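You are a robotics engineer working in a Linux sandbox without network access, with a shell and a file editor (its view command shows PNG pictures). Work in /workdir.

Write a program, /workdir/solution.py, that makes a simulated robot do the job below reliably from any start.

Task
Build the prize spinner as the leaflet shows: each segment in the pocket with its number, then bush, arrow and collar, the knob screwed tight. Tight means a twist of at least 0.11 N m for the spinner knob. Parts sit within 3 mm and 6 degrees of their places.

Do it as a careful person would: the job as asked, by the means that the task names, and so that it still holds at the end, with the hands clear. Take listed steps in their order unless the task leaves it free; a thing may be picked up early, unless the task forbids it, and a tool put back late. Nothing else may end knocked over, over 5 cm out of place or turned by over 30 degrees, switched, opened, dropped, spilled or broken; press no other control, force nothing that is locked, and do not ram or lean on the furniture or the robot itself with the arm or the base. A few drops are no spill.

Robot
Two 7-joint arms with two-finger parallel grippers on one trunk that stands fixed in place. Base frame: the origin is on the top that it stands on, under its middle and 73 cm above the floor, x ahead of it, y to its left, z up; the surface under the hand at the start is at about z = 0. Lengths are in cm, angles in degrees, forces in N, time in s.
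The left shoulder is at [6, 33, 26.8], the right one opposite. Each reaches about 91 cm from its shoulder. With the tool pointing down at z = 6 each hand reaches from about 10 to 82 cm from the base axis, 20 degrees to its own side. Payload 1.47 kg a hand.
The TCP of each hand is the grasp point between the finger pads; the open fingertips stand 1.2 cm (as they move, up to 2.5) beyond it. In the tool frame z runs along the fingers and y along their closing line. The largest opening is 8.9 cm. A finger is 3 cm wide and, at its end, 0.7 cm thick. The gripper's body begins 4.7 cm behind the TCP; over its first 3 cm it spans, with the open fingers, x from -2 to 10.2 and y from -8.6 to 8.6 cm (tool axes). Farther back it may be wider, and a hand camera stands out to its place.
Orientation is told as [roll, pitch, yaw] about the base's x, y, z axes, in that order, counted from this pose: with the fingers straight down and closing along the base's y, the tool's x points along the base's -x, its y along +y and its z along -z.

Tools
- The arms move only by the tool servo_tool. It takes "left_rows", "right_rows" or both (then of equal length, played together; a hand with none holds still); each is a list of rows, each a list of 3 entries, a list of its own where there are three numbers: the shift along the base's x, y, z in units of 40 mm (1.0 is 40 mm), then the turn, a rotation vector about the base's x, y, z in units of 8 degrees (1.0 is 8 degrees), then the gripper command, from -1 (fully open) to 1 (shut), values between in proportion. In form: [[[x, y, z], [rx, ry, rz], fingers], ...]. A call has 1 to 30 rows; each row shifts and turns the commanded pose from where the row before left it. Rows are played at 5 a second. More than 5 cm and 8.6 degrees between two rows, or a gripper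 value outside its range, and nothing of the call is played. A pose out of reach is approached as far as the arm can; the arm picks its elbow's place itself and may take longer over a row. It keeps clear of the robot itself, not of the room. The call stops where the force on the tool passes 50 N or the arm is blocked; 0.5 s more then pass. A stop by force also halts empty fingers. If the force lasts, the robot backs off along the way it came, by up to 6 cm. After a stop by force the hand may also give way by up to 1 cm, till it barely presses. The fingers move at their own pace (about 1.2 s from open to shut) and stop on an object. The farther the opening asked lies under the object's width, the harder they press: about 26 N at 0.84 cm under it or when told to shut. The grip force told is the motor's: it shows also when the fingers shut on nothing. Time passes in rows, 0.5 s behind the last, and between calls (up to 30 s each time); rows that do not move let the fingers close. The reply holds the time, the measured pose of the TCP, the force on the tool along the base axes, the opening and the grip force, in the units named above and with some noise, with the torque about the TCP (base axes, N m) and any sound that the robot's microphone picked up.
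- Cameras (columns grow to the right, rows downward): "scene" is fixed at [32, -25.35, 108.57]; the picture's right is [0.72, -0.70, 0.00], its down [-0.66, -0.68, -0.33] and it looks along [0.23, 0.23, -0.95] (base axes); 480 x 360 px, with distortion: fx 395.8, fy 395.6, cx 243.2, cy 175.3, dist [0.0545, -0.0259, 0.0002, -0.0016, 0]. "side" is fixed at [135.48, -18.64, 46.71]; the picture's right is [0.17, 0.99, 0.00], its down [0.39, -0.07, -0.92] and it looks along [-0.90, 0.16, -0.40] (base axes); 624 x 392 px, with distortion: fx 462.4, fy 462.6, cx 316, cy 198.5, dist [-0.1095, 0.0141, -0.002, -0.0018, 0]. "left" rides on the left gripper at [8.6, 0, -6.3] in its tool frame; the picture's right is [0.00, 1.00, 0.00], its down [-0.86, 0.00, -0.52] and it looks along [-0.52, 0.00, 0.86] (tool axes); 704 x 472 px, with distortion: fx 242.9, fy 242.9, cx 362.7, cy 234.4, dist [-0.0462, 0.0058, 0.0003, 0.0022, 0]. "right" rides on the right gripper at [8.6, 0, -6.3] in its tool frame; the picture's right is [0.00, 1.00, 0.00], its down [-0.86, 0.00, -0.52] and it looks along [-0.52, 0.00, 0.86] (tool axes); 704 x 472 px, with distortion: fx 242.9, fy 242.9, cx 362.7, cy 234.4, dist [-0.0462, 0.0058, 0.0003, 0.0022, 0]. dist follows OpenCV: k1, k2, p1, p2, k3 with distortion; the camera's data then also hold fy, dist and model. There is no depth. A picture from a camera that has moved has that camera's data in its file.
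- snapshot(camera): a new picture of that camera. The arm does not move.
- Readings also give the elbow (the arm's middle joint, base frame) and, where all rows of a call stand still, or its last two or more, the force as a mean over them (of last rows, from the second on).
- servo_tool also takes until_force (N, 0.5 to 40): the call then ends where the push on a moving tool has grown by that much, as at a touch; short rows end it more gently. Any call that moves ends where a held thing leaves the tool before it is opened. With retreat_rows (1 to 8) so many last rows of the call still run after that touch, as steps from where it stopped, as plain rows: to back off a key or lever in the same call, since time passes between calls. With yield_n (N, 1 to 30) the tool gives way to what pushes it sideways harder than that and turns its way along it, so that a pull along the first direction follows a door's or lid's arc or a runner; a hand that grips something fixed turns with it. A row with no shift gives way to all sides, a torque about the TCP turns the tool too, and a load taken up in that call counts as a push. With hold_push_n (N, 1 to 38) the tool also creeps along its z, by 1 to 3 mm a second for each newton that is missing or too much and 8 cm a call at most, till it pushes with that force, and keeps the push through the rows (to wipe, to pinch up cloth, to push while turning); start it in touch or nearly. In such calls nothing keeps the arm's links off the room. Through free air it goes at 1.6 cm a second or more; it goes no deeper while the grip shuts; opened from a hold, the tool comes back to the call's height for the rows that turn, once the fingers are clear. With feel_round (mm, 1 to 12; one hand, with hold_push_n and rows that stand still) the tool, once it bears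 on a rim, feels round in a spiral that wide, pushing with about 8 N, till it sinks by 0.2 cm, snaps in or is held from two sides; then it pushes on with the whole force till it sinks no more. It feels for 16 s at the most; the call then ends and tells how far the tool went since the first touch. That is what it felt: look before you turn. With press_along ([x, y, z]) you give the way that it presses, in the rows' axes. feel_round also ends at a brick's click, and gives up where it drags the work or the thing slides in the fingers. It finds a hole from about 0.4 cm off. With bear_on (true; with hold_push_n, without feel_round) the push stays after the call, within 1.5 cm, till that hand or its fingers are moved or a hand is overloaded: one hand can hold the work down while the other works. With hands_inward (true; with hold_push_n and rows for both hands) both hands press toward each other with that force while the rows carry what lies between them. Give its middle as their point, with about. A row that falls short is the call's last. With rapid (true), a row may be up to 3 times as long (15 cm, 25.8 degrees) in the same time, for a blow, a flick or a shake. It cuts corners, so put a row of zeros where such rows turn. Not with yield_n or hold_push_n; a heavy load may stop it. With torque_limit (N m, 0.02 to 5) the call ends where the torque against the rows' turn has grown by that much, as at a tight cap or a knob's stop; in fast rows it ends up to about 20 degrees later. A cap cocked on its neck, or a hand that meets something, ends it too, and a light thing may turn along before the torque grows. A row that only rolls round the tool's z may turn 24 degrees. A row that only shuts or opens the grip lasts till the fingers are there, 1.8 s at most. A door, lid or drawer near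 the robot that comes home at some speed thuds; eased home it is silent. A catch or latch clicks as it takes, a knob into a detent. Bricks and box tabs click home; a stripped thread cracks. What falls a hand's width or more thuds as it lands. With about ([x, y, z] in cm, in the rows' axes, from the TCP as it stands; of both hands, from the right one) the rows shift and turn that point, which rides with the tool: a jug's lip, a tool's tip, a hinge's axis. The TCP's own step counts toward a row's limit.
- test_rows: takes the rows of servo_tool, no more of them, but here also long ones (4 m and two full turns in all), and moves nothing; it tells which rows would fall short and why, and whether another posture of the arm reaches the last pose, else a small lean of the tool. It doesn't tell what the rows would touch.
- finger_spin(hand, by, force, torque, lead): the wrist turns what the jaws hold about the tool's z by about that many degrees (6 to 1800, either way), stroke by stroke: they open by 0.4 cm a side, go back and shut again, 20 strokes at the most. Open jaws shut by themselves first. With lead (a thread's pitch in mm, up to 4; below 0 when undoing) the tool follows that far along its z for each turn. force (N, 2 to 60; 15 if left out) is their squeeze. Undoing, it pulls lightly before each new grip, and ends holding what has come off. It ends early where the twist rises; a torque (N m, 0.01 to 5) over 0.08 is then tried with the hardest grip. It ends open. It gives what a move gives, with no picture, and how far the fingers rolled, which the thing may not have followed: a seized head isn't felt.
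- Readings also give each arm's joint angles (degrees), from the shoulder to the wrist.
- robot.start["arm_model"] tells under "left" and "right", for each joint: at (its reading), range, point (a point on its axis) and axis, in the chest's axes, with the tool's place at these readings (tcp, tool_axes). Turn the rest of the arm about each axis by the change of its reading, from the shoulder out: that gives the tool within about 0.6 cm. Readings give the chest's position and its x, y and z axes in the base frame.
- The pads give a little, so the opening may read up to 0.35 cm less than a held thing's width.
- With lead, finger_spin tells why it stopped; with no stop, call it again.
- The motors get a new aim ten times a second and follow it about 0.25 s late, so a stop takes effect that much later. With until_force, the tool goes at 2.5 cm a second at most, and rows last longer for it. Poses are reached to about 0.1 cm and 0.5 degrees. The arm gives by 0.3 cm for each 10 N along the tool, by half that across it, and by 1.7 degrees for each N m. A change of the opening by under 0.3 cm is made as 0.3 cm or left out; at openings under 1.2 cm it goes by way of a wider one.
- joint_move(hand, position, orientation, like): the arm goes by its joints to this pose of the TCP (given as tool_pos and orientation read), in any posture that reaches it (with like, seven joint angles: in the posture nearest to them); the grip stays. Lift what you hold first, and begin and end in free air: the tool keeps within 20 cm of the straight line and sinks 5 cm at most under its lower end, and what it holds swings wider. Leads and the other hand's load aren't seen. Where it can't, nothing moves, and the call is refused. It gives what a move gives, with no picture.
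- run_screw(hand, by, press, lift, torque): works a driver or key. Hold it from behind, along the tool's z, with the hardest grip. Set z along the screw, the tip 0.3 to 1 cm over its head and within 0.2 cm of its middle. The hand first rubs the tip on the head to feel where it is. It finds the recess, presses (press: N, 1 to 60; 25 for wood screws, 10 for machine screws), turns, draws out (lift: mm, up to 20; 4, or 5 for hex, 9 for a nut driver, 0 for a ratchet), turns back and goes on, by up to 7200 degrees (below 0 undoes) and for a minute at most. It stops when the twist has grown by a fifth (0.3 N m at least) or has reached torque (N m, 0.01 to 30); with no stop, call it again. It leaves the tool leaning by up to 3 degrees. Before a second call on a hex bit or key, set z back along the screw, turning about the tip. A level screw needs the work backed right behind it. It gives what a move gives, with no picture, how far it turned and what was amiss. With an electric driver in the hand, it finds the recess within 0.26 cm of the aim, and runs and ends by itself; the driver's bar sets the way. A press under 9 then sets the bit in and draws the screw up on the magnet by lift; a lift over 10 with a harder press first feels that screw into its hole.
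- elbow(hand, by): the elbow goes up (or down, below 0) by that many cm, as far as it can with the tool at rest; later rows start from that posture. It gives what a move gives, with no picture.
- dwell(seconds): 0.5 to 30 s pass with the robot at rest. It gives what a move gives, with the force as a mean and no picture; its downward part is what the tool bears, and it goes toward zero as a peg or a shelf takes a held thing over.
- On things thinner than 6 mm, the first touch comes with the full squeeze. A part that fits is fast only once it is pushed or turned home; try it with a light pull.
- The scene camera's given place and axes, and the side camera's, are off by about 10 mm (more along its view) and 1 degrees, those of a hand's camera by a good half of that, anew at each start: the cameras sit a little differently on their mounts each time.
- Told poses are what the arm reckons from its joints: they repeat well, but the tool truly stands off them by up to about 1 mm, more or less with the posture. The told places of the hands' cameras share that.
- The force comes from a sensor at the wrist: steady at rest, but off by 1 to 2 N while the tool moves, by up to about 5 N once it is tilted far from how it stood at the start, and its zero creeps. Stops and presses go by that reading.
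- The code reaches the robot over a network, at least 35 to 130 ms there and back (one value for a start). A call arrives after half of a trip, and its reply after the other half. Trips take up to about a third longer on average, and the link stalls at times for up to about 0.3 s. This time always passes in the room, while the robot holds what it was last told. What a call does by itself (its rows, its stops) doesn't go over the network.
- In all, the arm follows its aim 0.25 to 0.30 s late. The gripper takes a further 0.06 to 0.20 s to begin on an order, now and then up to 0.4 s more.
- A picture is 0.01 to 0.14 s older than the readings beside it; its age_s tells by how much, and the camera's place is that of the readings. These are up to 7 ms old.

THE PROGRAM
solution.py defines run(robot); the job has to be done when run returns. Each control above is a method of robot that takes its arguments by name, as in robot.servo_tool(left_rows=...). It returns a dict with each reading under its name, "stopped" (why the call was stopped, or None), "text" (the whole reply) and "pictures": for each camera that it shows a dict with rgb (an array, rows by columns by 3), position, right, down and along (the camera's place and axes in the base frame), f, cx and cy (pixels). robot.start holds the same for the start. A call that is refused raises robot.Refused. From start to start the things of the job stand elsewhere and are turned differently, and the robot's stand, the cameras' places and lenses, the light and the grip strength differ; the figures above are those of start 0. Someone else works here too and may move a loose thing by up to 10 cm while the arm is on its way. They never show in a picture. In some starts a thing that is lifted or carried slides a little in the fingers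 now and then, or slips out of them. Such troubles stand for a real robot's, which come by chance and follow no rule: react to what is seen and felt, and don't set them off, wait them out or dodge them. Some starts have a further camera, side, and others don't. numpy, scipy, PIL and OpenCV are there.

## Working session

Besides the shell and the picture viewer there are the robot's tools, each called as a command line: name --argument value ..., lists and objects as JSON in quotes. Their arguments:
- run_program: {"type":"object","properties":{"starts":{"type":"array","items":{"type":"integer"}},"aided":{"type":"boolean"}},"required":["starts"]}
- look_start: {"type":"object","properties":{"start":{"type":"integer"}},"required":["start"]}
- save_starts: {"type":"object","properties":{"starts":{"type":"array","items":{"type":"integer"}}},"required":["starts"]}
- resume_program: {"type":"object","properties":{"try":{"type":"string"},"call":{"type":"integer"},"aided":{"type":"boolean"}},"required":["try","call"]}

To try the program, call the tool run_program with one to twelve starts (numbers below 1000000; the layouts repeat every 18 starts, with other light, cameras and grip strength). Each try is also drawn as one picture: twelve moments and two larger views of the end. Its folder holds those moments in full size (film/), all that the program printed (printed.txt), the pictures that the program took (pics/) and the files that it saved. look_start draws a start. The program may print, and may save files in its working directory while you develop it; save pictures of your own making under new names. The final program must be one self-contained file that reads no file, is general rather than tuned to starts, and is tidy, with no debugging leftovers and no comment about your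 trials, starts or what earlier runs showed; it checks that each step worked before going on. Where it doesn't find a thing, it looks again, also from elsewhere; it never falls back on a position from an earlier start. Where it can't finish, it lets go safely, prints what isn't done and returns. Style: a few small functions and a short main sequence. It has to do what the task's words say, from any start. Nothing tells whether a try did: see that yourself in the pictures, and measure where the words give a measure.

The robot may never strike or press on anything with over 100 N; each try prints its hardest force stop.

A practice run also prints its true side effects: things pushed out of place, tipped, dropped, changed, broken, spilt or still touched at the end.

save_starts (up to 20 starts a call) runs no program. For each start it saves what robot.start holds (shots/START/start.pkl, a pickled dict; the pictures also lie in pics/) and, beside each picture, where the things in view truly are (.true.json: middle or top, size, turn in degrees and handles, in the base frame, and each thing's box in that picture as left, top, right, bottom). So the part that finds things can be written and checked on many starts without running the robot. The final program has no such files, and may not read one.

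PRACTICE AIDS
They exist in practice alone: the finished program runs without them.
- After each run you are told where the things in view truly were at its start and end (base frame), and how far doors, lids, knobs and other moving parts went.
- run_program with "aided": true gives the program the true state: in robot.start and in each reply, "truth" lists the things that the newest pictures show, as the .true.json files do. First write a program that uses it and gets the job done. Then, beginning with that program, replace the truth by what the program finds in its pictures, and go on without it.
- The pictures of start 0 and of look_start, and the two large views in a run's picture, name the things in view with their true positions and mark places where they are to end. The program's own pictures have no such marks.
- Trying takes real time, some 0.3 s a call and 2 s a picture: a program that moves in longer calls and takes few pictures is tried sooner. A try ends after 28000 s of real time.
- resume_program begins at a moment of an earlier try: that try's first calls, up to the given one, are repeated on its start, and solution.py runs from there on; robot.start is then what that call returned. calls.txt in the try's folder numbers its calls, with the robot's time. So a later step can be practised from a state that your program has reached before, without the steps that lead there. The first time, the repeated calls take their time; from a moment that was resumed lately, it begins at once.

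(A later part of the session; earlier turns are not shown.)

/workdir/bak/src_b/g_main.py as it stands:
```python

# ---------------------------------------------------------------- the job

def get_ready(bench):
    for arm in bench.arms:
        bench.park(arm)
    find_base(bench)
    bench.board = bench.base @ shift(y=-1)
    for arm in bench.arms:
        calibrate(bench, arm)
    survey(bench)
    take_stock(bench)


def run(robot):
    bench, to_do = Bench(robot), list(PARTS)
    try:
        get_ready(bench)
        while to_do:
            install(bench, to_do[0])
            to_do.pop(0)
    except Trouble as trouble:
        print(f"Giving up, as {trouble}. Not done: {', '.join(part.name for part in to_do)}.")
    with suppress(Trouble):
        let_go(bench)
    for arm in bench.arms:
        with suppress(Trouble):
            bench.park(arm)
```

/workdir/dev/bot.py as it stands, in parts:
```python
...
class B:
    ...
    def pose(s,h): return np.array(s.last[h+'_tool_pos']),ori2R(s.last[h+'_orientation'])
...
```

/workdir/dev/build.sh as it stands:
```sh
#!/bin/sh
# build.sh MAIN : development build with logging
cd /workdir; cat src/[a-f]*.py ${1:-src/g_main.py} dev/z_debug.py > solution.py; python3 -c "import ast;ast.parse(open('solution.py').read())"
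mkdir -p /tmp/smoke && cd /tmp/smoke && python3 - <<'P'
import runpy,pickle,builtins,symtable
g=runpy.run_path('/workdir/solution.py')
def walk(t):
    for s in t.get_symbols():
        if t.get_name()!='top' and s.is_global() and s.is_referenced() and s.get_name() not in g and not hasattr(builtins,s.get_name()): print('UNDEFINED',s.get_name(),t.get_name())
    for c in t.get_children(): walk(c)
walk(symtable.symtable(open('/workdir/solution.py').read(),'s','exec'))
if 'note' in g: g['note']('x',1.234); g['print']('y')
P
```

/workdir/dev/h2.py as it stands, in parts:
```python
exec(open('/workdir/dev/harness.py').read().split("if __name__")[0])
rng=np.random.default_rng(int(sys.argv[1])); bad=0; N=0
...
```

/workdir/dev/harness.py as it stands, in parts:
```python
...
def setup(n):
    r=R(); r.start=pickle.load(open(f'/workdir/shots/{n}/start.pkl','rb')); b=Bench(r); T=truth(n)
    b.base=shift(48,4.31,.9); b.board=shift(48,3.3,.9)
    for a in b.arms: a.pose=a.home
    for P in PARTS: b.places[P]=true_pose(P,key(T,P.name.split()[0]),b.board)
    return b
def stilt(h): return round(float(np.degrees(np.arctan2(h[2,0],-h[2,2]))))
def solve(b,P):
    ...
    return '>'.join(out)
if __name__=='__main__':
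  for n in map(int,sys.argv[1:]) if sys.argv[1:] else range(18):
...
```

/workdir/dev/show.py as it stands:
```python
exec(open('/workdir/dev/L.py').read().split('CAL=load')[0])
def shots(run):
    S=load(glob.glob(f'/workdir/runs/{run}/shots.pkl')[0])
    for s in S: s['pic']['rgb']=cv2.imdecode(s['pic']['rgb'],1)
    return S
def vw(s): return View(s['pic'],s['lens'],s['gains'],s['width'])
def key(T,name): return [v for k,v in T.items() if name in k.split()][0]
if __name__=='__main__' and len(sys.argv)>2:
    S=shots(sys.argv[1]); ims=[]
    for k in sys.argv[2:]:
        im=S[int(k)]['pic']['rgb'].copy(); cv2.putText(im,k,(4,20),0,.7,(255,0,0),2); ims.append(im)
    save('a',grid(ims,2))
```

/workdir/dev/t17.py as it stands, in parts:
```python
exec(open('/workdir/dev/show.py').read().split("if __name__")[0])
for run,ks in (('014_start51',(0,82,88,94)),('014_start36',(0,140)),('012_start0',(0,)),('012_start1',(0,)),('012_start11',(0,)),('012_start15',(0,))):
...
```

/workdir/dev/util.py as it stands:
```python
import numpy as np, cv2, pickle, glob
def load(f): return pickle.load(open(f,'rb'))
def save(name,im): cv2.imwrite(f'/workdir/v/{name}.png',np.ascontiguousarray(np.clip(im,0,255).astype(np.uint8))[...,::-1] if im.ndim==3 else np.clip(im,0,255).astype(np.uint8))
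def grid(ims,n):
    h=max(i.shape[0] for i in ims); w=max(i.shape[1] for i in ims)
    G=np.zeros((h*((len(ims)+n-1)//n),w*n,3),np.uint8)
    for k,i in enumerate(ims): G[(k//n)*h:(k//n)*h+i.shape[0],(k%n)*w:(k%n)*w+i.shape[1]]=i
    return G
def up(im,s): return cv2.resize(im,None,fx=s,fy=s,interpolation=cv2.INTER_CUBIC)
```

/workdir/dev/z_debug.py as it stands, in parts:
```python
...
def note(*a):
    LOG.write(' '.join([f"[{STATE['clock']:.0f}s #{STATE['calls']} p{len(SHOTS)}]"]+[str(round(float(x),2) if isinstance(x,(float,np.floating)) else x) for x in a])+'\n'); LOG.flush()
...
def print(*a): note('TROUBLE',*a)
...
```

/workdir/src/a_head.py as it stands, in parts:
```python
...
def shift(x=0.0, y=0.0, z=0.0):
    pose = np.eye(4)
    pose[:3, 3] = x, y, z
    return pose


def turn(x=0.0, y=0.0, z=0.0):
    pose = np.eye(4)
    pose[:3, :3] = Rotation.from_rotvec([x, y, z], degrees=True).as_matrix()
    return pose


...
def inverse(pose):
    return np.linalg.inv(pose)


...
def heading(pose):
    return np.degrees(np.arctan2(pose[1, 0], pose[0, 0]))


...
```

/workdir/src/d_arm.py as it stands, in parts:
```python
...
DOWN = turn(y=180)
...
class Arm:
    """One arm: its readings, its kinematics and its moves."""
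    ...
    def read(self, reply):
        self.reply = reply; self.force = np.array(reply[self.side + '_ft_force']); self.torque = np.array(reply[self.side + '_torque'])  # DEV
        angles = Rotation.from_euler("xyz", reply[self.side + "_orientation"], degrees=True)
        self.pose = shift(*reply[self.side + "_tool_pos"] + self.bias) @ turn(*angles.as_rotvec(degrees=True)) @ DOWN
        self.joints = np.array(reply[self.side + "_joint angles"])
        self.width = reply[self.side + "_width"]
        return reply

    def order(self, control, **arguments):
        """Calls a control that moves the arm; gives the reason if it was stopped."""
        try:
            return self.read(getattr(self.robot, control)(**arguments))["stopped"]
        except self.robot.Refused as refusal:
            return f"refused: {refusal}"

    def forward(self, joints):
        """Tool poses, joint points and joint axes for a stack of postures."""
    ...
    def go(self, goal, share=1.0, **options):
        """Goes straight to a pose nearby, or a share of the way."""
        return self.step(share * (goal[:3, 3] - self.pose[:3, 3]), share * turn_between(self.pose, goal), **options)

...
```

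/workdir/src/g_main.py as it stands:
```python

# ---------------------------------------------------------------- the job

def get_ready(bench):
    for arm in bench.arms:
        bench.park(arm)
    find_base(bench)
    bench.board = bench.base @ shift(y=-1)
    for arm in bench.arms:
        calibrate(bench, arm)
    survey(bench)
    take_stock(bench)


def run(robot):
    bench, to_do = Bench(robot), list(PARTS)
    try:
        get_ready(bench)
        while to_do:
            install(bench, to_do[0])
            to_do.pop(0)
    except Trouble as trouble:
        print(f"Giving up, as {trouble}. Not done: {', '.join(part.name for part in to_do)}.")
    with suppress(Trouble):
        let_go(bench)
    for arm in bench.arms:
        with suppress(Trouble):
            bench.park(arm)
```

```bash
cd /workdir && grep -B3 -m1 MISSED runs/015_start49/log.txt | cut -c1-200; grep -B3 -m1 MISSED runs/015_start37/log.txt | cut -c1-200; sed -n 340,347p runs/015_start49/calls.txt; ls runs/015_start49; python3 - <<'E'
import pickle
s=pickle.load(open('/workdir/shots/0/start.pkl','rb'))
for k,v in s['arm_model']['right'].items(): print(k,v)
E
cat dev/bot.py
```

```text
[440s #334 p94] plan bush right False tilt 80 [-2.27  0.    1.5 ] [37.07 -7.65  1.45] 30.0
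[450s #338 p95] pre 0.74 [-0.02  0.04 -0.  ]
[454s #342 p96] picked 2.08 0.74 [-1.08 -0.01  2.5 ] [-1.08 -0.    2.5 ] [-0.13 -0.4   0.81] TRUE ([0.0, -0.0, 2.3], 90)
[461s #346 p96] MISSED [37.69 -8.72  4.87] 121.27 [35.95 -9.93  6.19] [ 88.2  74.5 -87.1 129.6  88.6 123.7 175.3] None
[326s #259 p74] plan teal segment right True tilt 40 [ 0.44 -0.6   3.68] [41.33  4.41  2.3 ] 0.0
[330s #263 p75] pre 0.85 [-0.01 -0.07 -0.  ]
[334s #267 p76] picked 1.4 0.93 [-1.86  0.1   3.29] [-1.8 -0.   3.3] [ 0.12 -0.11  0.45] TRUE ([-1.3, 0.3, 2.2], 10)
[342s #271 p76] MISSED [41.02  5.04  7.11] -53.28 [35.53  8.1  13.44] [  26.8   84.3   98.8   67.3  -88.2  142.2 -175.4] None
340 452.4 s servo_tool
341 453.8 s servo_tool
342 453.9 s snapshot
343 455.1 s servo_tool
344 460.3 s servo_tool
345 461.3 s servo_tool
346 462.5 s servo_tool
347 467.9 s joint_move
calls.txt
film
film.png
log.txt
pics
printed.txt
shots.pkl
solution.py
at [48.28, -18.38, -11.2, 119.95, -3.59, 78.15, -141.62]
range [[-175.0, 175.0], [-116.0, 118.0], [-175.0, 175.0], [-3.0, 181.0], [-175.0, 175.0], [-95.0, 178.0], [-175.0, 175.0]]
point [[6.0, -33.0, 0.0], [6.0, -33.0, 0.0], [-0.15, -39.9, 27.81], [3.86, -36.93, 29.43], [31.69, -15.51, 29.95], [31.69, -15.51, 29.95], [37.64, -10.79, 20.25]]
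axis [[0.0, 0.0, 1.0], [-0.7464, 0.6655, 0.0], [-0.2099, -0.2354, 0.949], [-0.6095, 0.7904, 0.0612], [0.7672, 0.6076, -0.2058], [-0.6208, 0.7839, 0.0], [-0.0003, -0.0003, -1.0]]
slides [False, False, False, False, False, False, False]
tcp [37.64, -10.8, 5.27]
tool_axes [[-1.0, 0.0, 0.0003], [0.0, 1.0, -0.0003], [-0.0003, -0.0003, -1.0]]
import pickle
class B:
    def __init__(s,robot,start=None):
        s.r=robot; s.last=robot.start; s.g={h:(-1 if s.last[h+'_width']>8 else 1) for h in('left','right')}; s.n=0
        st=start or robot.start
        s.K={h:Kin(st,h) for h in('left','right')}
    def pose(s,h): return np.array(s.last[h+'_tool_pos']),ori2R(s.last[h+'_orientation'])
    def rep(s,h,tag=''):
        L=s.last
        extra=[l for l in L['text'].split('\n') if not any(l.startswith(k) for k in('clock','left_','right_','chest','left joints allow','right joints allow'))]
        print(tag,'t',L['clock'],h,L[h+'_tool_pos'],L[h+'_orientation'],'F',L[h+'_ft_force'],'T',L[h+'_torque'],'w',L[h+'_width'],L[h+'_gripper_force'],'q',L[h+'_joint angles'],L['stopped'],extra)
    def move(s,h,p,R=None,g=None,step=4,hold=0,**kw):
        p0,Ra=s.pose(h); Rb=Ra if R is None else R
        d=np.array(p)-p0; rv=Rot.from_matrix(Rb@Ra.T).as_rotvec(degrees=True)
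        n=int(max(1,np.ceil(np.linalg.norm(d)/step),np.ceil(np.linalg.norm(rv)/8)))
        if g is not None: s.g[h]=g
        rows=[[list(d/n/4),list(rv/n/8),s.g[h]]]*n+[[[0,0,0],[0,0,0],s.g[h]]]*hold
        while rows:
            s.last=s.r.servo_tool(**{h+'_rows':rows[:30]},**kw); rows=rows[30:]
        s.rep(h,'move')
    def grip(s,h,w):
        s.g[h]=float(np.clip(1-2*w/8.9,-1,1))
        s.last=s.r.servo_tool(**{h+'_rows':[[[0,0,0],[0,0,0],s.g[h]]]}); s.rep(h,'grip')
    def jump(s,h,p,R):
        q,e=s.K[h].ik(np.array(p,float),R,s.K[h].at)
        print('ik',np.round(q,1),round(e,2))
        try:
            s.last=s.r.joint_move(hand=h,position=list(map(float,p)),orientation=list(map(float,R2ori(R))),like=list(map(float,q)))
            s.rep(h,'jump')
        except s.r.Refused as ex: print('REFUSED',ex)
    def snap(s,c,tag=''):
        r=s.r.snapshot(camera=c); s.n+=1
        pic=r['pictures'][c]
        d=dict(pic=pic,truth=r.get('truth'),read={k:v for k,v in s.last.items() if k not in('pictures','truth')},cam=c)
        pickle.dump(d,open(f's{s.n:02d}_{tag}.pkl','wb'))
        return r
```

```bash
cd /workdir && cat > dev/t18.py <<'E'
exec(open('/workdir/dev/harness.py').read().split("if __name__")[0])
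sh=open('/workdir/dev/show.py').read(); exec(sh[sh.index('def shots'):sh.index('def key')])
b=setup(0); a=b.arms[0]
for run,k,goal in (('015_start49',95,shift(37.69,-8.72,6.19)@turn(z=121.27-180)@turn(y=50)@DOWN),('015_start37',75,shift(41.02,5.04,13.4)@turn(z=-53.28+180)@turn(y=40)@DOWN),('015_start51',79,shift(41.42,4.36,11.5)@turn(z=-17.96+180)@turn(y=30)@DOWN)):
    v=vw(shots(run)[k]); up_=v.tool.copy(); up_[2,3]=goal[2,3]
    print(run,up_[:3,3],stilt(up_),stilt(goal),heading(goal))
    (f,l),sl=a.solve(np.array([up_,goal])); print(f,l,sl)
    P,pts,_=a.forward(np.linspace(f,l,9)); print(P[:,:3,3].T); print('wrist r',np.linalg.norm(pts[:,4,:2],axis=1))
E
python3 dev/t18.py
```

```text
015_start49 [ 27.5 -15.6   6.2] -10 50 121.26999999999998
[ 33.3 -17.8   0.  167.2  23.9  32.5 111.6] [  15.    17.4    0.   133.5   55.8   62.8 -148.4] [ 8.8 13.6]
[[ 27.5  28.2  29.   30.   31.1  32.4  34.   35.7  37.7]
 [-15.6 -15.  -14.3 -13.5 -12.5 -11.5 -10.5  -9.6  -8.7]
 [  6.2   6.1   6.    6.    6.    6.    6.    6.1   6.2]]
wrist r [31.7 33.1 34.8 36.6 38.7 40.9 43.2 45.6 48. ]
015_start37 [16.1 19.4 13.4] 33 40 -53.28
[  66.8   20.5    0.   110.5   41.3   58.8 -101.2] [ 62.1  27.5   0.  100.1 -36.8  75.6 132.4] [50.8 29.6]
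[[16.1 17.9 20.2 23.  26.1 29.6 33.3 37.2 41. ]
 [19.4 17.3 15.2 13.1 11.   9.2  7.5  6.1  5. ]
 [13.4 12.1 11.  10.3  9.9 10.  10.6 11.7 13.4]]
wrist r [25.9 26.6 27.3 28.  28.7 29.4 30.1 30.8 31.5]
015_start51 [14.6 18.1 11.5] 30 30 -17.960000000000008
[  69.5   21.6    0.   110.5   34.7   59.3 -121.8] [ 55.3  13.8   0.  123.7 -45.   42.6 107.2] [40.2 34.6]
[[14.6 18.4 22.3 26.1 29.7 33.1 36.2 39.  41.4]
 [18.1 15.8 13.5 11.5  9.6  8.   6.6  5.4  4.4]
 [11.5 10.3  9.6  9.2  9.2  9.5 10.  10.7 11.5]]
wrist r [24.5 25.1 25.6 26.2 26.8 27.5 28.1 28.7 29.3]
```

```bash
cd /workdir && cat > dev/x1.py <<'E'

def run(robot):
    import pickle
    robot.start.setdefault("arm_model", pickle.load(open('/workdir/shots/13/start.pkl','rb'))['arm_model']) if False else None
    arm = Arm(robot, "right"); arm.opening = 0
    note(arm.pose[:3,3], arm.joints)
    def attempt(tag, goal, like=None):
        last = arm.solve(goal[None])[0][0] if like is None else like
        angles = Rotation.from_matrix((goal @ inverse(DOWN))[:3, :3]).as_euler("xyz", degrees=True)
        before = arm.joints
        r = arm.order("joint_move", hand="right", position=goal[:3, 3].tolist(), orientation=angles.tolist(), like=last.tolist())
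        note(tag, before, '->', last, r, arm.joints if not r else '')
        return not r
    start = arm.pose.copy()
    goal = shift(37.69,-8.72,6.19)@turn(z=121.27-180)@turn(y=50)@DOWN
    for dz in 0, 4, 10, 20:
        if attempt(f'dz{dz}', shift(z=dz) @ goal): break
    else:
        arm.go(shift(z=15) @ start)
        if not attempt('both high', shift(z=15) @ goal):
            first, last = arm.joints, arm.solve((shift(z=15) @ goal)[None])[0][0]
            for s in .5, 1:
                q = first + s * (last - first); attempt(f'part {s}', arm.forward(q[None])[0][0], q)
    # j7 only, growing turns
    p = shift(40,-10,20)
    for yaw in 0, 150, -100, 170, -60:
        attempt(f'yaw{yaw}', p @ turn(z=yaw) @ DOWN)
E
dev/build.sh dev/x1.py
```

```text
(no output)
```

resume_program --try "015_start49" --call 343 --aided true

```text
start 49: the program ran to its end; ended at 476 s after 9 calls; force stops 0; side effects: wk bush is still touched; picture: runs/016_start49/film.png
truly, at the start (base frame, cm): red spinner segment middle [66.5, 13.6, 2.0], turned 6.0 degrees; yellow spinner segment middle [29.5, 2.0, 2.0], turned -8.0 degrees; blue spinner segment middle [82.2, 11.9, 2.0], turned 91.0 degrees; orange spinner segment middle [14.9, 4.1, 2.0], turned 3.0 degrees; green spinner segment middle [66.5, 2.1, 2.0], turned -5.0 degrees; pink spinner segment middle [29.5, 13.5, 2.0], turned 8.0 degrees; teal spinner segment middle [14.6, 20.6, 1.8], turned -130.0 degrees; purple spinner segment middle [77.0, 2.1, 2.0], turned 3.0 degrees; spinner bush middle [27.2, -15.2, 1.0], turned -8.0 degrees; spinner arrow middle [70.7, -7.2, 1.6], turned 0.0 degrees; spinner collar middle [15.2, -11.5, 1.4], turned -128.0 degrees; spinner knob middle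 [21.4, -8.0, 1.8], turned -80.0 degrees; favour jar lid middle [40.0, 31.5, 8.1], turned -180.0 degrees; kraft party bag middle [24.0, 31.5, 5.9]; favour jar middle [40.0, 31.5, 4.3], turned -180.0 degrees; prize spinner base middle [48.0, 3.8, 4.7], turned 0.0 degrees
truly, at the end (base frame, cm): red spinner segment middle [48.0, 11.1, 3.4], turned -1.0 degrees; yellow spinner segment middle [52.7, 9.1, 3.4], turned -45.0 degrees; blue spinner segment middle [54.8, 4.3, 3.4], turned -90.0 degrees; orange spinner segment middle [52.8, -0.5, 3.4], turned -135.0 degrees; green spinner segment middle [48.0, -2.5, 3.4], turned 180.0 degrees; pink spinner segment middle [43.2, -0.5, 3.4], turned 135.0 degrees; teal spinner segment middle [41.3, 4.3, 3.4], turned 90.0 degrees; purple spinner segment middle [43.2, 9.1, 3.4], turned 45.0 degrees; spinner bush middle [40.0, -10.0, 17.7], turned -121.0 degrees; spinner arrow middle [70.7, -7.2, 1.6], turned 0.0 degrees; spinner collar middle [15.2, -11.5, 1.4], turned -128.0 degrees; spinner knob middle [21.4, -8.0, 1.8], turned -80.0 degrees; prize spinner base middle [48.0, 3.8, 4.7], turned 0.0 degrees; spinner kit board middle [48.0, 3.3, 0.5], turned 0.0 degrees; favour jar lid middle [40.0, 31.5, 8.1], turned -180.0 degrees; kraft party bag middle [24.0, 31.5, 5.9]
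truly, parts that move: car drawer slides from 0 (shut) to 375 (open) mm: 0 at the start, 0 to 0 on the way, 0 at the end; second chair seat turns from 0 (shut) to 360 (open) degrees: 0 at the start, 0 to 0 on the way, 0 at the end
```

```bash
cd /workdir && cut -c1-260 $(ls -d runs/016*)/log.txt
```

```text
[455s #0 p0] [ 27.4  -15.67   6.23] [ 31.5 -18.1   1.9 167.3  24.9  32.8 110.9]
[455s #1 p0] dz0 [ 31.5 -18.1   1.9 167.3  24.9  32.8 110.9] -> [  14.99   17.44    0.    133.45   55.76   62.8  -148.33] refused: it found no way there; nothing moved 
[455s #2 p0] dz4 [ 31.5 -18.1   1.9 167.3  24.9  32.8 110.9] -> [  14.41   11.34    0.    133.95   53.19   66.3  -143.48] refused: it found no way there; nothing moved 
[455s #3 p0] dz10 [ 31.5 -18.1   1.9 167.3  24.9  32.8 110.9] -> [  13.49    3.39    0.    132.99   49.97   72.31 -136.41] refused: it found no way there; nothing moved 
[461s #4 p0] dz20 [ 31.5 -18.1   1.9 167.3  24.9  32.8 110.9] -> [  11.95   -5.91    0.    126.97   46.69   83.43 -125.53] None [  13.2   -6.1   -1.3  127.3   46.8   83.3 -125.6]
[463s #5 p0] yaw0 [  13.2   -6.1   -1.3  127.3   46.8   83.3 -125.6] -> [  34.09   -9.33    0.    131.83    0.     57.5  -145.91] None [  33.6   -9.3    0.4  131.8    0.3   57.5 -146.2]
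[468s #6 p0] yaw150 [  33.6   -9.3    0.4  131.8    0.3   57.5 -146.2] -> [ 34.07  -9.33   0.   131.84   0.    57.5   64.07] None [ 32.2  -9.4   1.8 131.8   0.2  57.5  63.7]
[471s #7 p0] yaw-100 [ 32.2  -9.4   1.8 131.8   0.2  57.5  63.7] -> [ 34.08  -9.31   0.   131.81   0.    57.5  -45.92] None [ 33.1  -9.5   0.9 132.1   0.2  57.2 -45.8]
[473s #8 p0] yaw170 [ 33.1  -9.5   0.9 132.1   0.2  57.2 -45.8] -> [ 34.07  -9.33   0.   131.83   0.    57.5   44.07] None [ 31.2  -9.4   2.8 131.9   0.4  57.4  43.8]
[476s #9 p0] yaw-60 [ 31.2  -9.4   2.8 131.9   0.4  57.4  43.8] -> [ 34.09  -9.32   0.   131.82   0.    57.5  -85.91] None [ 34.3  -9.3  -0.2 131.9  -0.1  57.5 -85.7]
[476s #9 p0] end [('red', [48.0, 11.1, 3.4], -1.0, 0), ('yellow', [52.7, 9.1, 3.4], -45.0, 0), ('blue', [54.8, 4.3, 3.4], -90.0, 0), ('orange', [52.8, -0.5, 3.4], -135.0, 0), ('green', [48.0, -2.5, 3.4], 180.0, 0), ('pink', [43.2, -0.5, 3.4], 135.0, 0), ('teal
```

```bash
cd /workdir && for r in 014_start36 015_start40 015_start51; do grep -h "screw" runs/$r/log.txt | sed 's/stopped: the twist at the wrist rose to the torque asked for/TIGHT/' | cut -c1-250; grep -h -A1 "screw" runs/$r/log.txt | grep -v screw | head -0;  grep "   base" runs/$r/log.txt | tail -5; done
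```

```text
[760s #556 p161] screw fingers rolled: 360.0; strokes: 4 [47.91  4.3  10.71] [ 27.6  13.1   7.  123.5  -2.8  38.4   1.9] ([48.0, 4.3, 9.0], 109.0, 0) ([48.0, 3.8, 4.7], 0.0, 0) ([49.3, 4.3, 5.8], 0.0, 0)
[843s #570 p165] screw fingers rolled: 1090.0; strokes: 7 [47.99  4.17 10.47] [  -6.8   22.1   44.   117.2  -21.3   48.3 -175.3] ([48.0, 4.3, 8.7], 99.0, 0) ([48.0, 3.8, 4.7], 0.0, 0) ([49.2, 4.3, 5.8], 0.0, 0)
[903s #571 p165] screw fingers rolled: 670.0; strokes: 6; TIGHT [48.02  4.23 10.3 ] [   1.8   19.3   34.3  118.3  -15.8   45.9 -118.6] ([48.0, 4.3, 8.5], 99.0, 0) ([48.0, 3.8, 4.7], 0.0, 0) ([49.2, 4.3, 5.8], 0.0, 0)
[725s #550 p159]    base 0.49 [47.96  4.21  0.92] [ 0.11 -0.08 20.72]
[727s #552 p160]    base 0.49 [47.99  4.21  0.93] [ 0.08 -0.08 20.65]
[769s #564 p164]    base 0.45 [48.01  4.24  0.94] [-0.06  0.01 20.41]
[773s #567 p165]    base 0.48 [47.98  4.22  0.93] [ 0.07  0.03 19.61]
[914s #580 p168]    base 0.46 [48.    4.25  0.93] [-0.07 -0.02 19.96]
[660s #501 p148] screw fingers rolled: 360.0; strokes: 3 [47.86  4.12 10.82] [ 63.7  23.3 -24.  110.9  13.4  42.9 171.3] ([48.0, 4.3, 9.0], 149.0, 0) ([48.0, 3.8, 4.7], 0.0, 0) ([49.2, 4.4, 5.8], 0.0, 0)
[748s #517 p152] screw fingers rolled: 1090.0; strokes: 7 [48.08  4.31 10.47] [  -4.1   20.8   40.3  117.6  -17.2   47.2 -174. ] ([48.0, 4.3, 8.7], 140.0, 0) ([48.0, 3.8, 4.7], 0.0, 0) ([49.2, 4.4, 5.8], 0.0, 0)
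[807s #518 p152] screw fingers rolled: 681.0; strokes: 6; TIGHT [47.89  4.23 10.26] [  -2.9   21.    39.5  117.4  -17.7   47.8 -107.6] ([47.8, 4.3, 8.5], 145.0, 0) ([47.8, 3.8, 4.7], -2.0, 0) ([48.9, 4.3, 5.8], -2.0, 0)
[634s #495 p146]    base 0.92 [48.    4.26  0.92] [-0.07  0.07 -0.1 ]
[636s #497 p147]    base 0.92 [48.    4.26  0.92] [-0.07  0.06 -0.12]
[674s #511 p151]    base 0.89 [48.06  4.28  0.91] [-0.04  0.01 -0.07]
[678s #514 p152]    base 0.87 [48.06  4.29  0.9 ] [-0.03  0.02 -0.07]
[818s #527 p155]    base 0.87 [47.86  4.26  0.92] [-0.08 -0.04 -2.36]
[773s #559 p164] screw fingers rolled: 360.0; strokes: 4 [48.14  4.37 10.6 ] [ 27.5  13.2   7.  123.7  -3.3  37.6   2.4] ([48.1, 4.4, 9.0], 37.0, 0) ([48.1, 3.9, 4.7], 0.0, 0) ([49.4, 4.4, 5.8], 0.0, 0)
[856s #573 p168] screw fingers rolled: 1090.0; strokes: 7 [48.27  4.24 10.4 ] [  -7.4   21.8   44.2  118.   -20.7   46.9 -175.6] ([48.1, 4.4, 8.7], 28.0, 0) ([48.1, 3.9, 4.7], 0.0, 0) ([49.3, 4.4, 5.8], 0.0, 0)
[917s #574 p168] screw fingers rolled: 669.0; strokes: 6; TIGHT [48.22  4.27 10.31] [   3.    19.1   32.9  118.1  -14.2   46.1 -107.8] ([48.1, 4.4, 8.5], 39.0, 0) ([48.1, 3.9, 4.7], -1.0, 0) ([49.3, 4.4, 5.8], -1.0, 0)
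[737s #553 p162]    base 0.92 [48.11  4.29  0.91] [-0.01  0.06 -0.08]
[739s #555 p163]    base 0.93 [48.13  4.29  0.9 ] [-0.01  0.03 -0.08]
[782s #567 p167]    base 0.89 [48.23  4.32  0.93] [-0.    0.02  0.38]
[786s #570 p168]    base 0.88 [48.29  4.27  0.9 ] [-0.01  0.05  0.39]
[928s #583 p171]    base 0.89 [48.23  4.36  0.91] [ 0.    0.04 -1.4 ]
```

```bash
cd /workdir; wc -l src/*.py; cat dev/build.sh; cat src/a_head.py src/b_parts.py
```

```text
   97 src/a_head.py
  162 src/b_parts.py
  218 src/c_vision.py
  208 src/d_arm.py
  199 src/e_bench.py
  294 src/f_skills.py
   28 src/g_main.py
 1206 total
#!/bin/sh
# build.sh MAIN : development build with logging
cd /workdir; cat src/[a-f]*.py ${1:-src/g_main.py} dev/z_debug.py > solution.py; python3 -c "import ast;ast.parse(open('solution.py').read())"
mkdir -p /tmp/smoke && cd /tmp/smoke && python3 - <<'P'
import runpy,pickle,builtins,symtable
g=runpy.run_path('/workdir/solution.py')
def walk(t):
    for s in t.get_symbols():
        if t.get_name()!='top' and s.is_global() and s.is_referenced() and s.get_name() not in g and not hasattr(builtins,s.get_name()): print('UNDEFINED',s.get_name(),t.get_name())
    for c in t.get_children(): walk(c)
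walk(symtable.symtable(open('/workdir/solution.py').read(),'s','exec'))
if 'note' in g: g['note']('x',1.234); g['print']('y')
P
"""Builds the prize spinner: eight segments, then bush, arrow, collar and knob.

Lengths are in cm, angles in degrees, poses are 4 x 4 matrices in the base frame.
"""
from contextlib import suppress
from dataclasses import dataclass

import cv2
import numpy as np
from scipy.ndimage import gaussian_filter1d
from scipy.spatial.transform import Rotation


class Trouble(Exception):
    """A step did not work; the message says which."""


class Unreachable(Trouble):
    """No hand can get to a place."""


# ---------------------------------------------------------------- poses

def shift(x=0.0, y=0.0, z=0.0):
    pose = np.eye(4)
    pose[:3, 3] = x, y, z
    return pose


def turn(x=0.0, y=0.0, z=0.0):
    pose = np.eye(4)
    pose[:3, :3] = Rotation.from_rotvec([x, y, z], degrees=True).as_matrix()
    return pose


def nudge(six):
    return shift(*six[:3]) @ turn(*six[3:])


def inverse(pose):
    return np.linalg.inv(pose)


def carry(pose, points):
    """Points (n, 3) moved by one pose or by each of a stack of poses."""
    return points @ np.swapaxes(pose[..., :3, :3], -1, -2) + pose[..., None, :3, 3]


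def turn_between(a, b):
    """Rotation vector, in the outer frame, that takes pose a to pose b."""
    return Rotation.from_matrix(b[..., :3, :3] @ np.swapaxes(a[..., :3, :3], -1, -2)).as_rotvec(degrees=True)


def between(a, b, count):
    """Poses along the straight way from a to b."""
    return np.array([shift(*a[:3, 3] + share * (b - a)[:3, 3]) @ turn(*share * turn_between(a, b)) @ shift(*-a[:3, 3]) @ a
                     for share in np.linspace(0, 1, count)])


def apart(a, b):
    return np.linalg.norm(a[:3, 3] - b[:3, 3])


def distance(poses, pose):
    """How far poses are from one, five degrees counting as a centimetre."""
    return (np.linalg.norm(poses[..., :3, 3] - pose[..., :3, 3], axis=-1)
            + np.linalg.norm(turn_between(poses, pose), axis=-1) / 5)


def lean(pose):
    """Angle between the pose's z and straight up."""
    return np.degrees(np.arccos(np.clip(pose[..., 2, 2], -1, 1)))


def heading(pose):
    return np.degrees(np.arctan2(pose[1, 0], pose[0, 0]))


def wrapped(angle):
    return (angle + 180) % 360 - 180


def lattice(xs, ys, zs):
    return np.stack(np.meshgrid(xs, ys, zs), -1).reshape(-1, 3).astype(float)


def arc(radius, degrees):
    return radius * np.c_[np.cos(np.radians(degrees)), np.sin(np.radians(degrees))]


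def prism(outline, *heights):
    return np.vstack([np.c_[outline, np.full(len(outline), z)] for z in heights])


def cylinder(radius, *heights, sides=32):
    return prism(arc(radius, np.arange(sides) * 360 / sides), *heights)

# ---------------------------------------------------------------- the kit

BOARD_TOP, POCKET_FLOOR, RIM_TOP, SPINDLE_TOP = 0.9, 2.3, 2.8, 8.5
PEG_CIRCLE = 6.55
ANYWHERE = np.array([3, 3, 3, 40, 40, 40])
LEVEL = np.array([3, 3, 0.002, 0.01, 0.01, 40])


def white(rgb):
    return rgb.min(-1)


def bright(rgb):
    return rgb.max(-1)


def black(rgb):
    return 255 - rgb.max(-1)


def vivid(rgb):
    return 400 * (1 - rgb.min(-1) / (rgb.max(-1) + 5))


def grey(rgb):
    return -vivid(rgb)


def tint(hue, spread, palest):
    """How much each pixel of a white-balanced picture looks like a paint."""
    def likeness(rgb):
        hues, saturations, _ = cv2.split(cv2.cvtColor(cv2.blur(rgb, (2, 2)), cv2.COLOR_RGB2HSV))
        return 255 * np.exp(-0.5 * (wrapped(hues - hue) / spread) ** 2) * np.clip((saturations - palest) / 0.15, 0, 1)
    return likeness


def circle(radius, height, count=36):
    """Points and tangents of a circle that encloses the colour sought when seen from above."""
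    angles = np.arange(count) * 360 / count
    return prism(arc(radius, angles), height), prism(arc(1, angles - 90), 0)


class Board:
    """The kit's board, framed at the middle of its top; leaflet and party favours stand behind its far long edge."""
    solids = [lattice([-34, 34], [-16, 16], [0]), lattice([-31.5, -3], [23.2, 34], [12.6])] + [
        lattice([-4, 40], [17.2 + back, 39], [min(26.6, 2 * back)]) for back in np.arange(0, 14, 0.5)]

    def edges(self, view, pose):
        corners = prism(np.array([[34, 16], [34, -16], [-34, -16], [-34, 16], [34, 16]]), 0)
        points = np.vstack([np.linspace(a, b, 60) for a, b in zip(corners, corners[1:])])
        return [(points, np.repeat(np.diff(corners, axis=0) / 50, 60, 0), grey)]


class Base:
    """The spinner's base. Its frame stands on the board under the spindle, with pocket 3 along x."""
    solids = [cylinder(12.2, RIM_TOP - BOARD_TOP), lattice([-2, 2], [-13.2, -12], [2.4]),
              cylinder(0.4, SPINDLE_TOP - BOARD_TOP)]

    def __init__(self):
        angles = np.arange(1.5, 360, 3)
        outer, inner = angles[np.abs(angles - 270) > 15], angles[np.abs(angles % 45 - 22.5) > 4]
        points, tangents = [arc(12.22, outer), arc(10.98, inner)], [-arc(1, outer + 90), arc(1, inner + 90)]
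        for rib in np.arange(22.5, 360, 45):
            for side in (1, -1):
                points.append(np.linspace(3.2, 10.2, 12)[:, None] * arc(1, rib) + arc(0.14 * side, rib + 90))
                tangents.append(np.tile(arc(side, rib), (12, 1)))
        self.lines = prism(np.vstack(points), RIM_TOP - BOARD_TOP), prism(np.vstack(tangents), 0)

    def edges(self, view, pose):
        return [(*self.lines, white)]


@dataclass(eq=False)
class Part:
    """A loose part. Its frame stands on its underside, on the axis of the round piece by which it is held."""
    name: str
    colour: object
    pieces: list
    radius: float
    held: tuple
    rests: list
    covers: tuple = ()
    bore: float = 0.0
    outline: object = None
    wall: float = 0.0

    @property
    def solids(self):
        return self.pieces + list(self.covers)

    @property
    def reach(self):
        return np.linalg.norm(np.vstack(self.pieces)[:, :2], axis=1).max()

    @property
    def opening(self):
        return 2 * self.radius + 1.3

    @property
    def fingertips(self):
        """The ends of the fingers as they close on the part, in the tool frame."""
        tip, gap = fingertip(2 * self.radius), self.opening / 2
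        return np.vstack([lattice(np.linspace(-1.5, 1.5, 7), np.outer([1, -1], [self.radius, gap + 0.7]), [tip]),
                          lattice([-1.5, 1.5], [gap, -gap], tip - np.arange(0.4, 2, 0.4))])

    @property
    def middle(self):
        return np.array([0, 0, self.pieces[0][:, 2].max() / 2])

    def centre(self, pose):
        return carry(pose, self.middle[None])[0]

    def edges(self, view, pose):
        found = [(*silhouette(view, pose, self.pieces, self.covers), self.outline, self.wall)]
        eye = carry(inverse(pose), view.camera[None, :3, 3])[0]
        if self.bore and abs(eye[2]) > 0.35 * np.linalg.norm(eye):
            side = np.sign(eye[2])
            points, tangents = circle(self.radius, self.held[1] * (side > 0))
            near = points[:, :2] @ eye[:2] > self.radius ** 2
            found.append((points[near], side * tangents[near], None))
            points, tangents = circle(self.bore, self.held[1] * (side > 0), 24)
            found.append((points, -side * tangents, bright))
        return found


def spun(step, tilts=(0,)):
    return [turn(z=yaw) @ turn(y=tilt) for tilt in tilts for yaw in range(0, 360, step)]


def segment(name, colour):
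    outline = np.vstack([arc(10.84, np.linspace(-21.3, 21.3, 9)), [[2.66, 0.86], [2.66, -0.86]]]) - [PEG_CIRCLE, 0]
    return Part(name + " segment", colour, [prism(outline, 0, 0.6)], 0.7, (0.6, 2.2), spun(15),
                covers=(cylinder(0.72, 0.6, 2.2),), outline=colour, wall=0.6)


RED, BRASS = tint(3, 9, 0.3), tint(41, 10, 0.48)
BOARD, BASE = Board(), Base()
SEGMENTS = [segment("red", RED), segment("yellow", tint(47, 6, 0.43)), segment("blue", tint(217, 15, 0.2)),
            segment("orange", tint(21, 6, 0.43)), segment("green", tint(114, 20, 0.18)),
            segment("pink", tint(344, 9, 0.2)), segment("teal", tint(176, 14, 0.2)),
            segment("purple", tint(278, 18, 0.18))]
BUSH = Part("bush", BRASS, [cylinder(1.1, 0, 2.2)], 1.1, (0, 2.2), [np.eye(4)] + spun(45, (35, 90)),
            bore=0.45, outline=vivid)
ARROW = Part("arrow", black, [cylinder(1.2, 0, 1.4), lattice([-4.75, 7.3], [-0.5, 0.5], [0, 0.3]),
                              prism(np.array([[7.2, 1.4], [7.2, -1.4], [10.2, 0]]), 0, 0.3),
                              np.vstack([lattice([-7.8, -5.8], [-1.5, 1.5], [0, 0.3]),
                                         lattice([-4.65], [-0.5, 0.5], [0, 0.3])])], 1.2, (0, 1.4), spun(8), bore=0.42)
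COLLAR = Part("collar", white, [cylinder(1.0, 0, 1.0)], 1.0, (0, 1.0), [np.eye(4)] + spun(45, (45, 90)), bore=0.43)
KNOB = Part("knob", RED, [np.vstack([cylinder(1.6, 0.05, 1.28, sides=10), cylinder(1.1, 1.65, sides=10), [[0, 0, 1.8]]])],
            1.52, (0, 1.3), spun(180) + spun(45, (30,)), outline=RED)
PARTS, ROUND = SEGMENTS + [BUSH, ARROW, COLLAR, KNOB], (BUSH, COLLAR, KNOB)

SEATS = {BUSH: 2.9, ARROW: 5.1, COLLAR: 6.5, KNOB: 7.5}


def seat(base, part):
    """The pose in which a part is to end."""
    if part in SEGMENTS:
        return base @ turn(z=90 - 45 * SEGMENTS.index(part)) @ shift(PEG_CIRCLE, 0, POCKET_FLOOR - BOARD_TOP)
    return base @ shift(z=SEATS[part] - BOARD_TOP)
```

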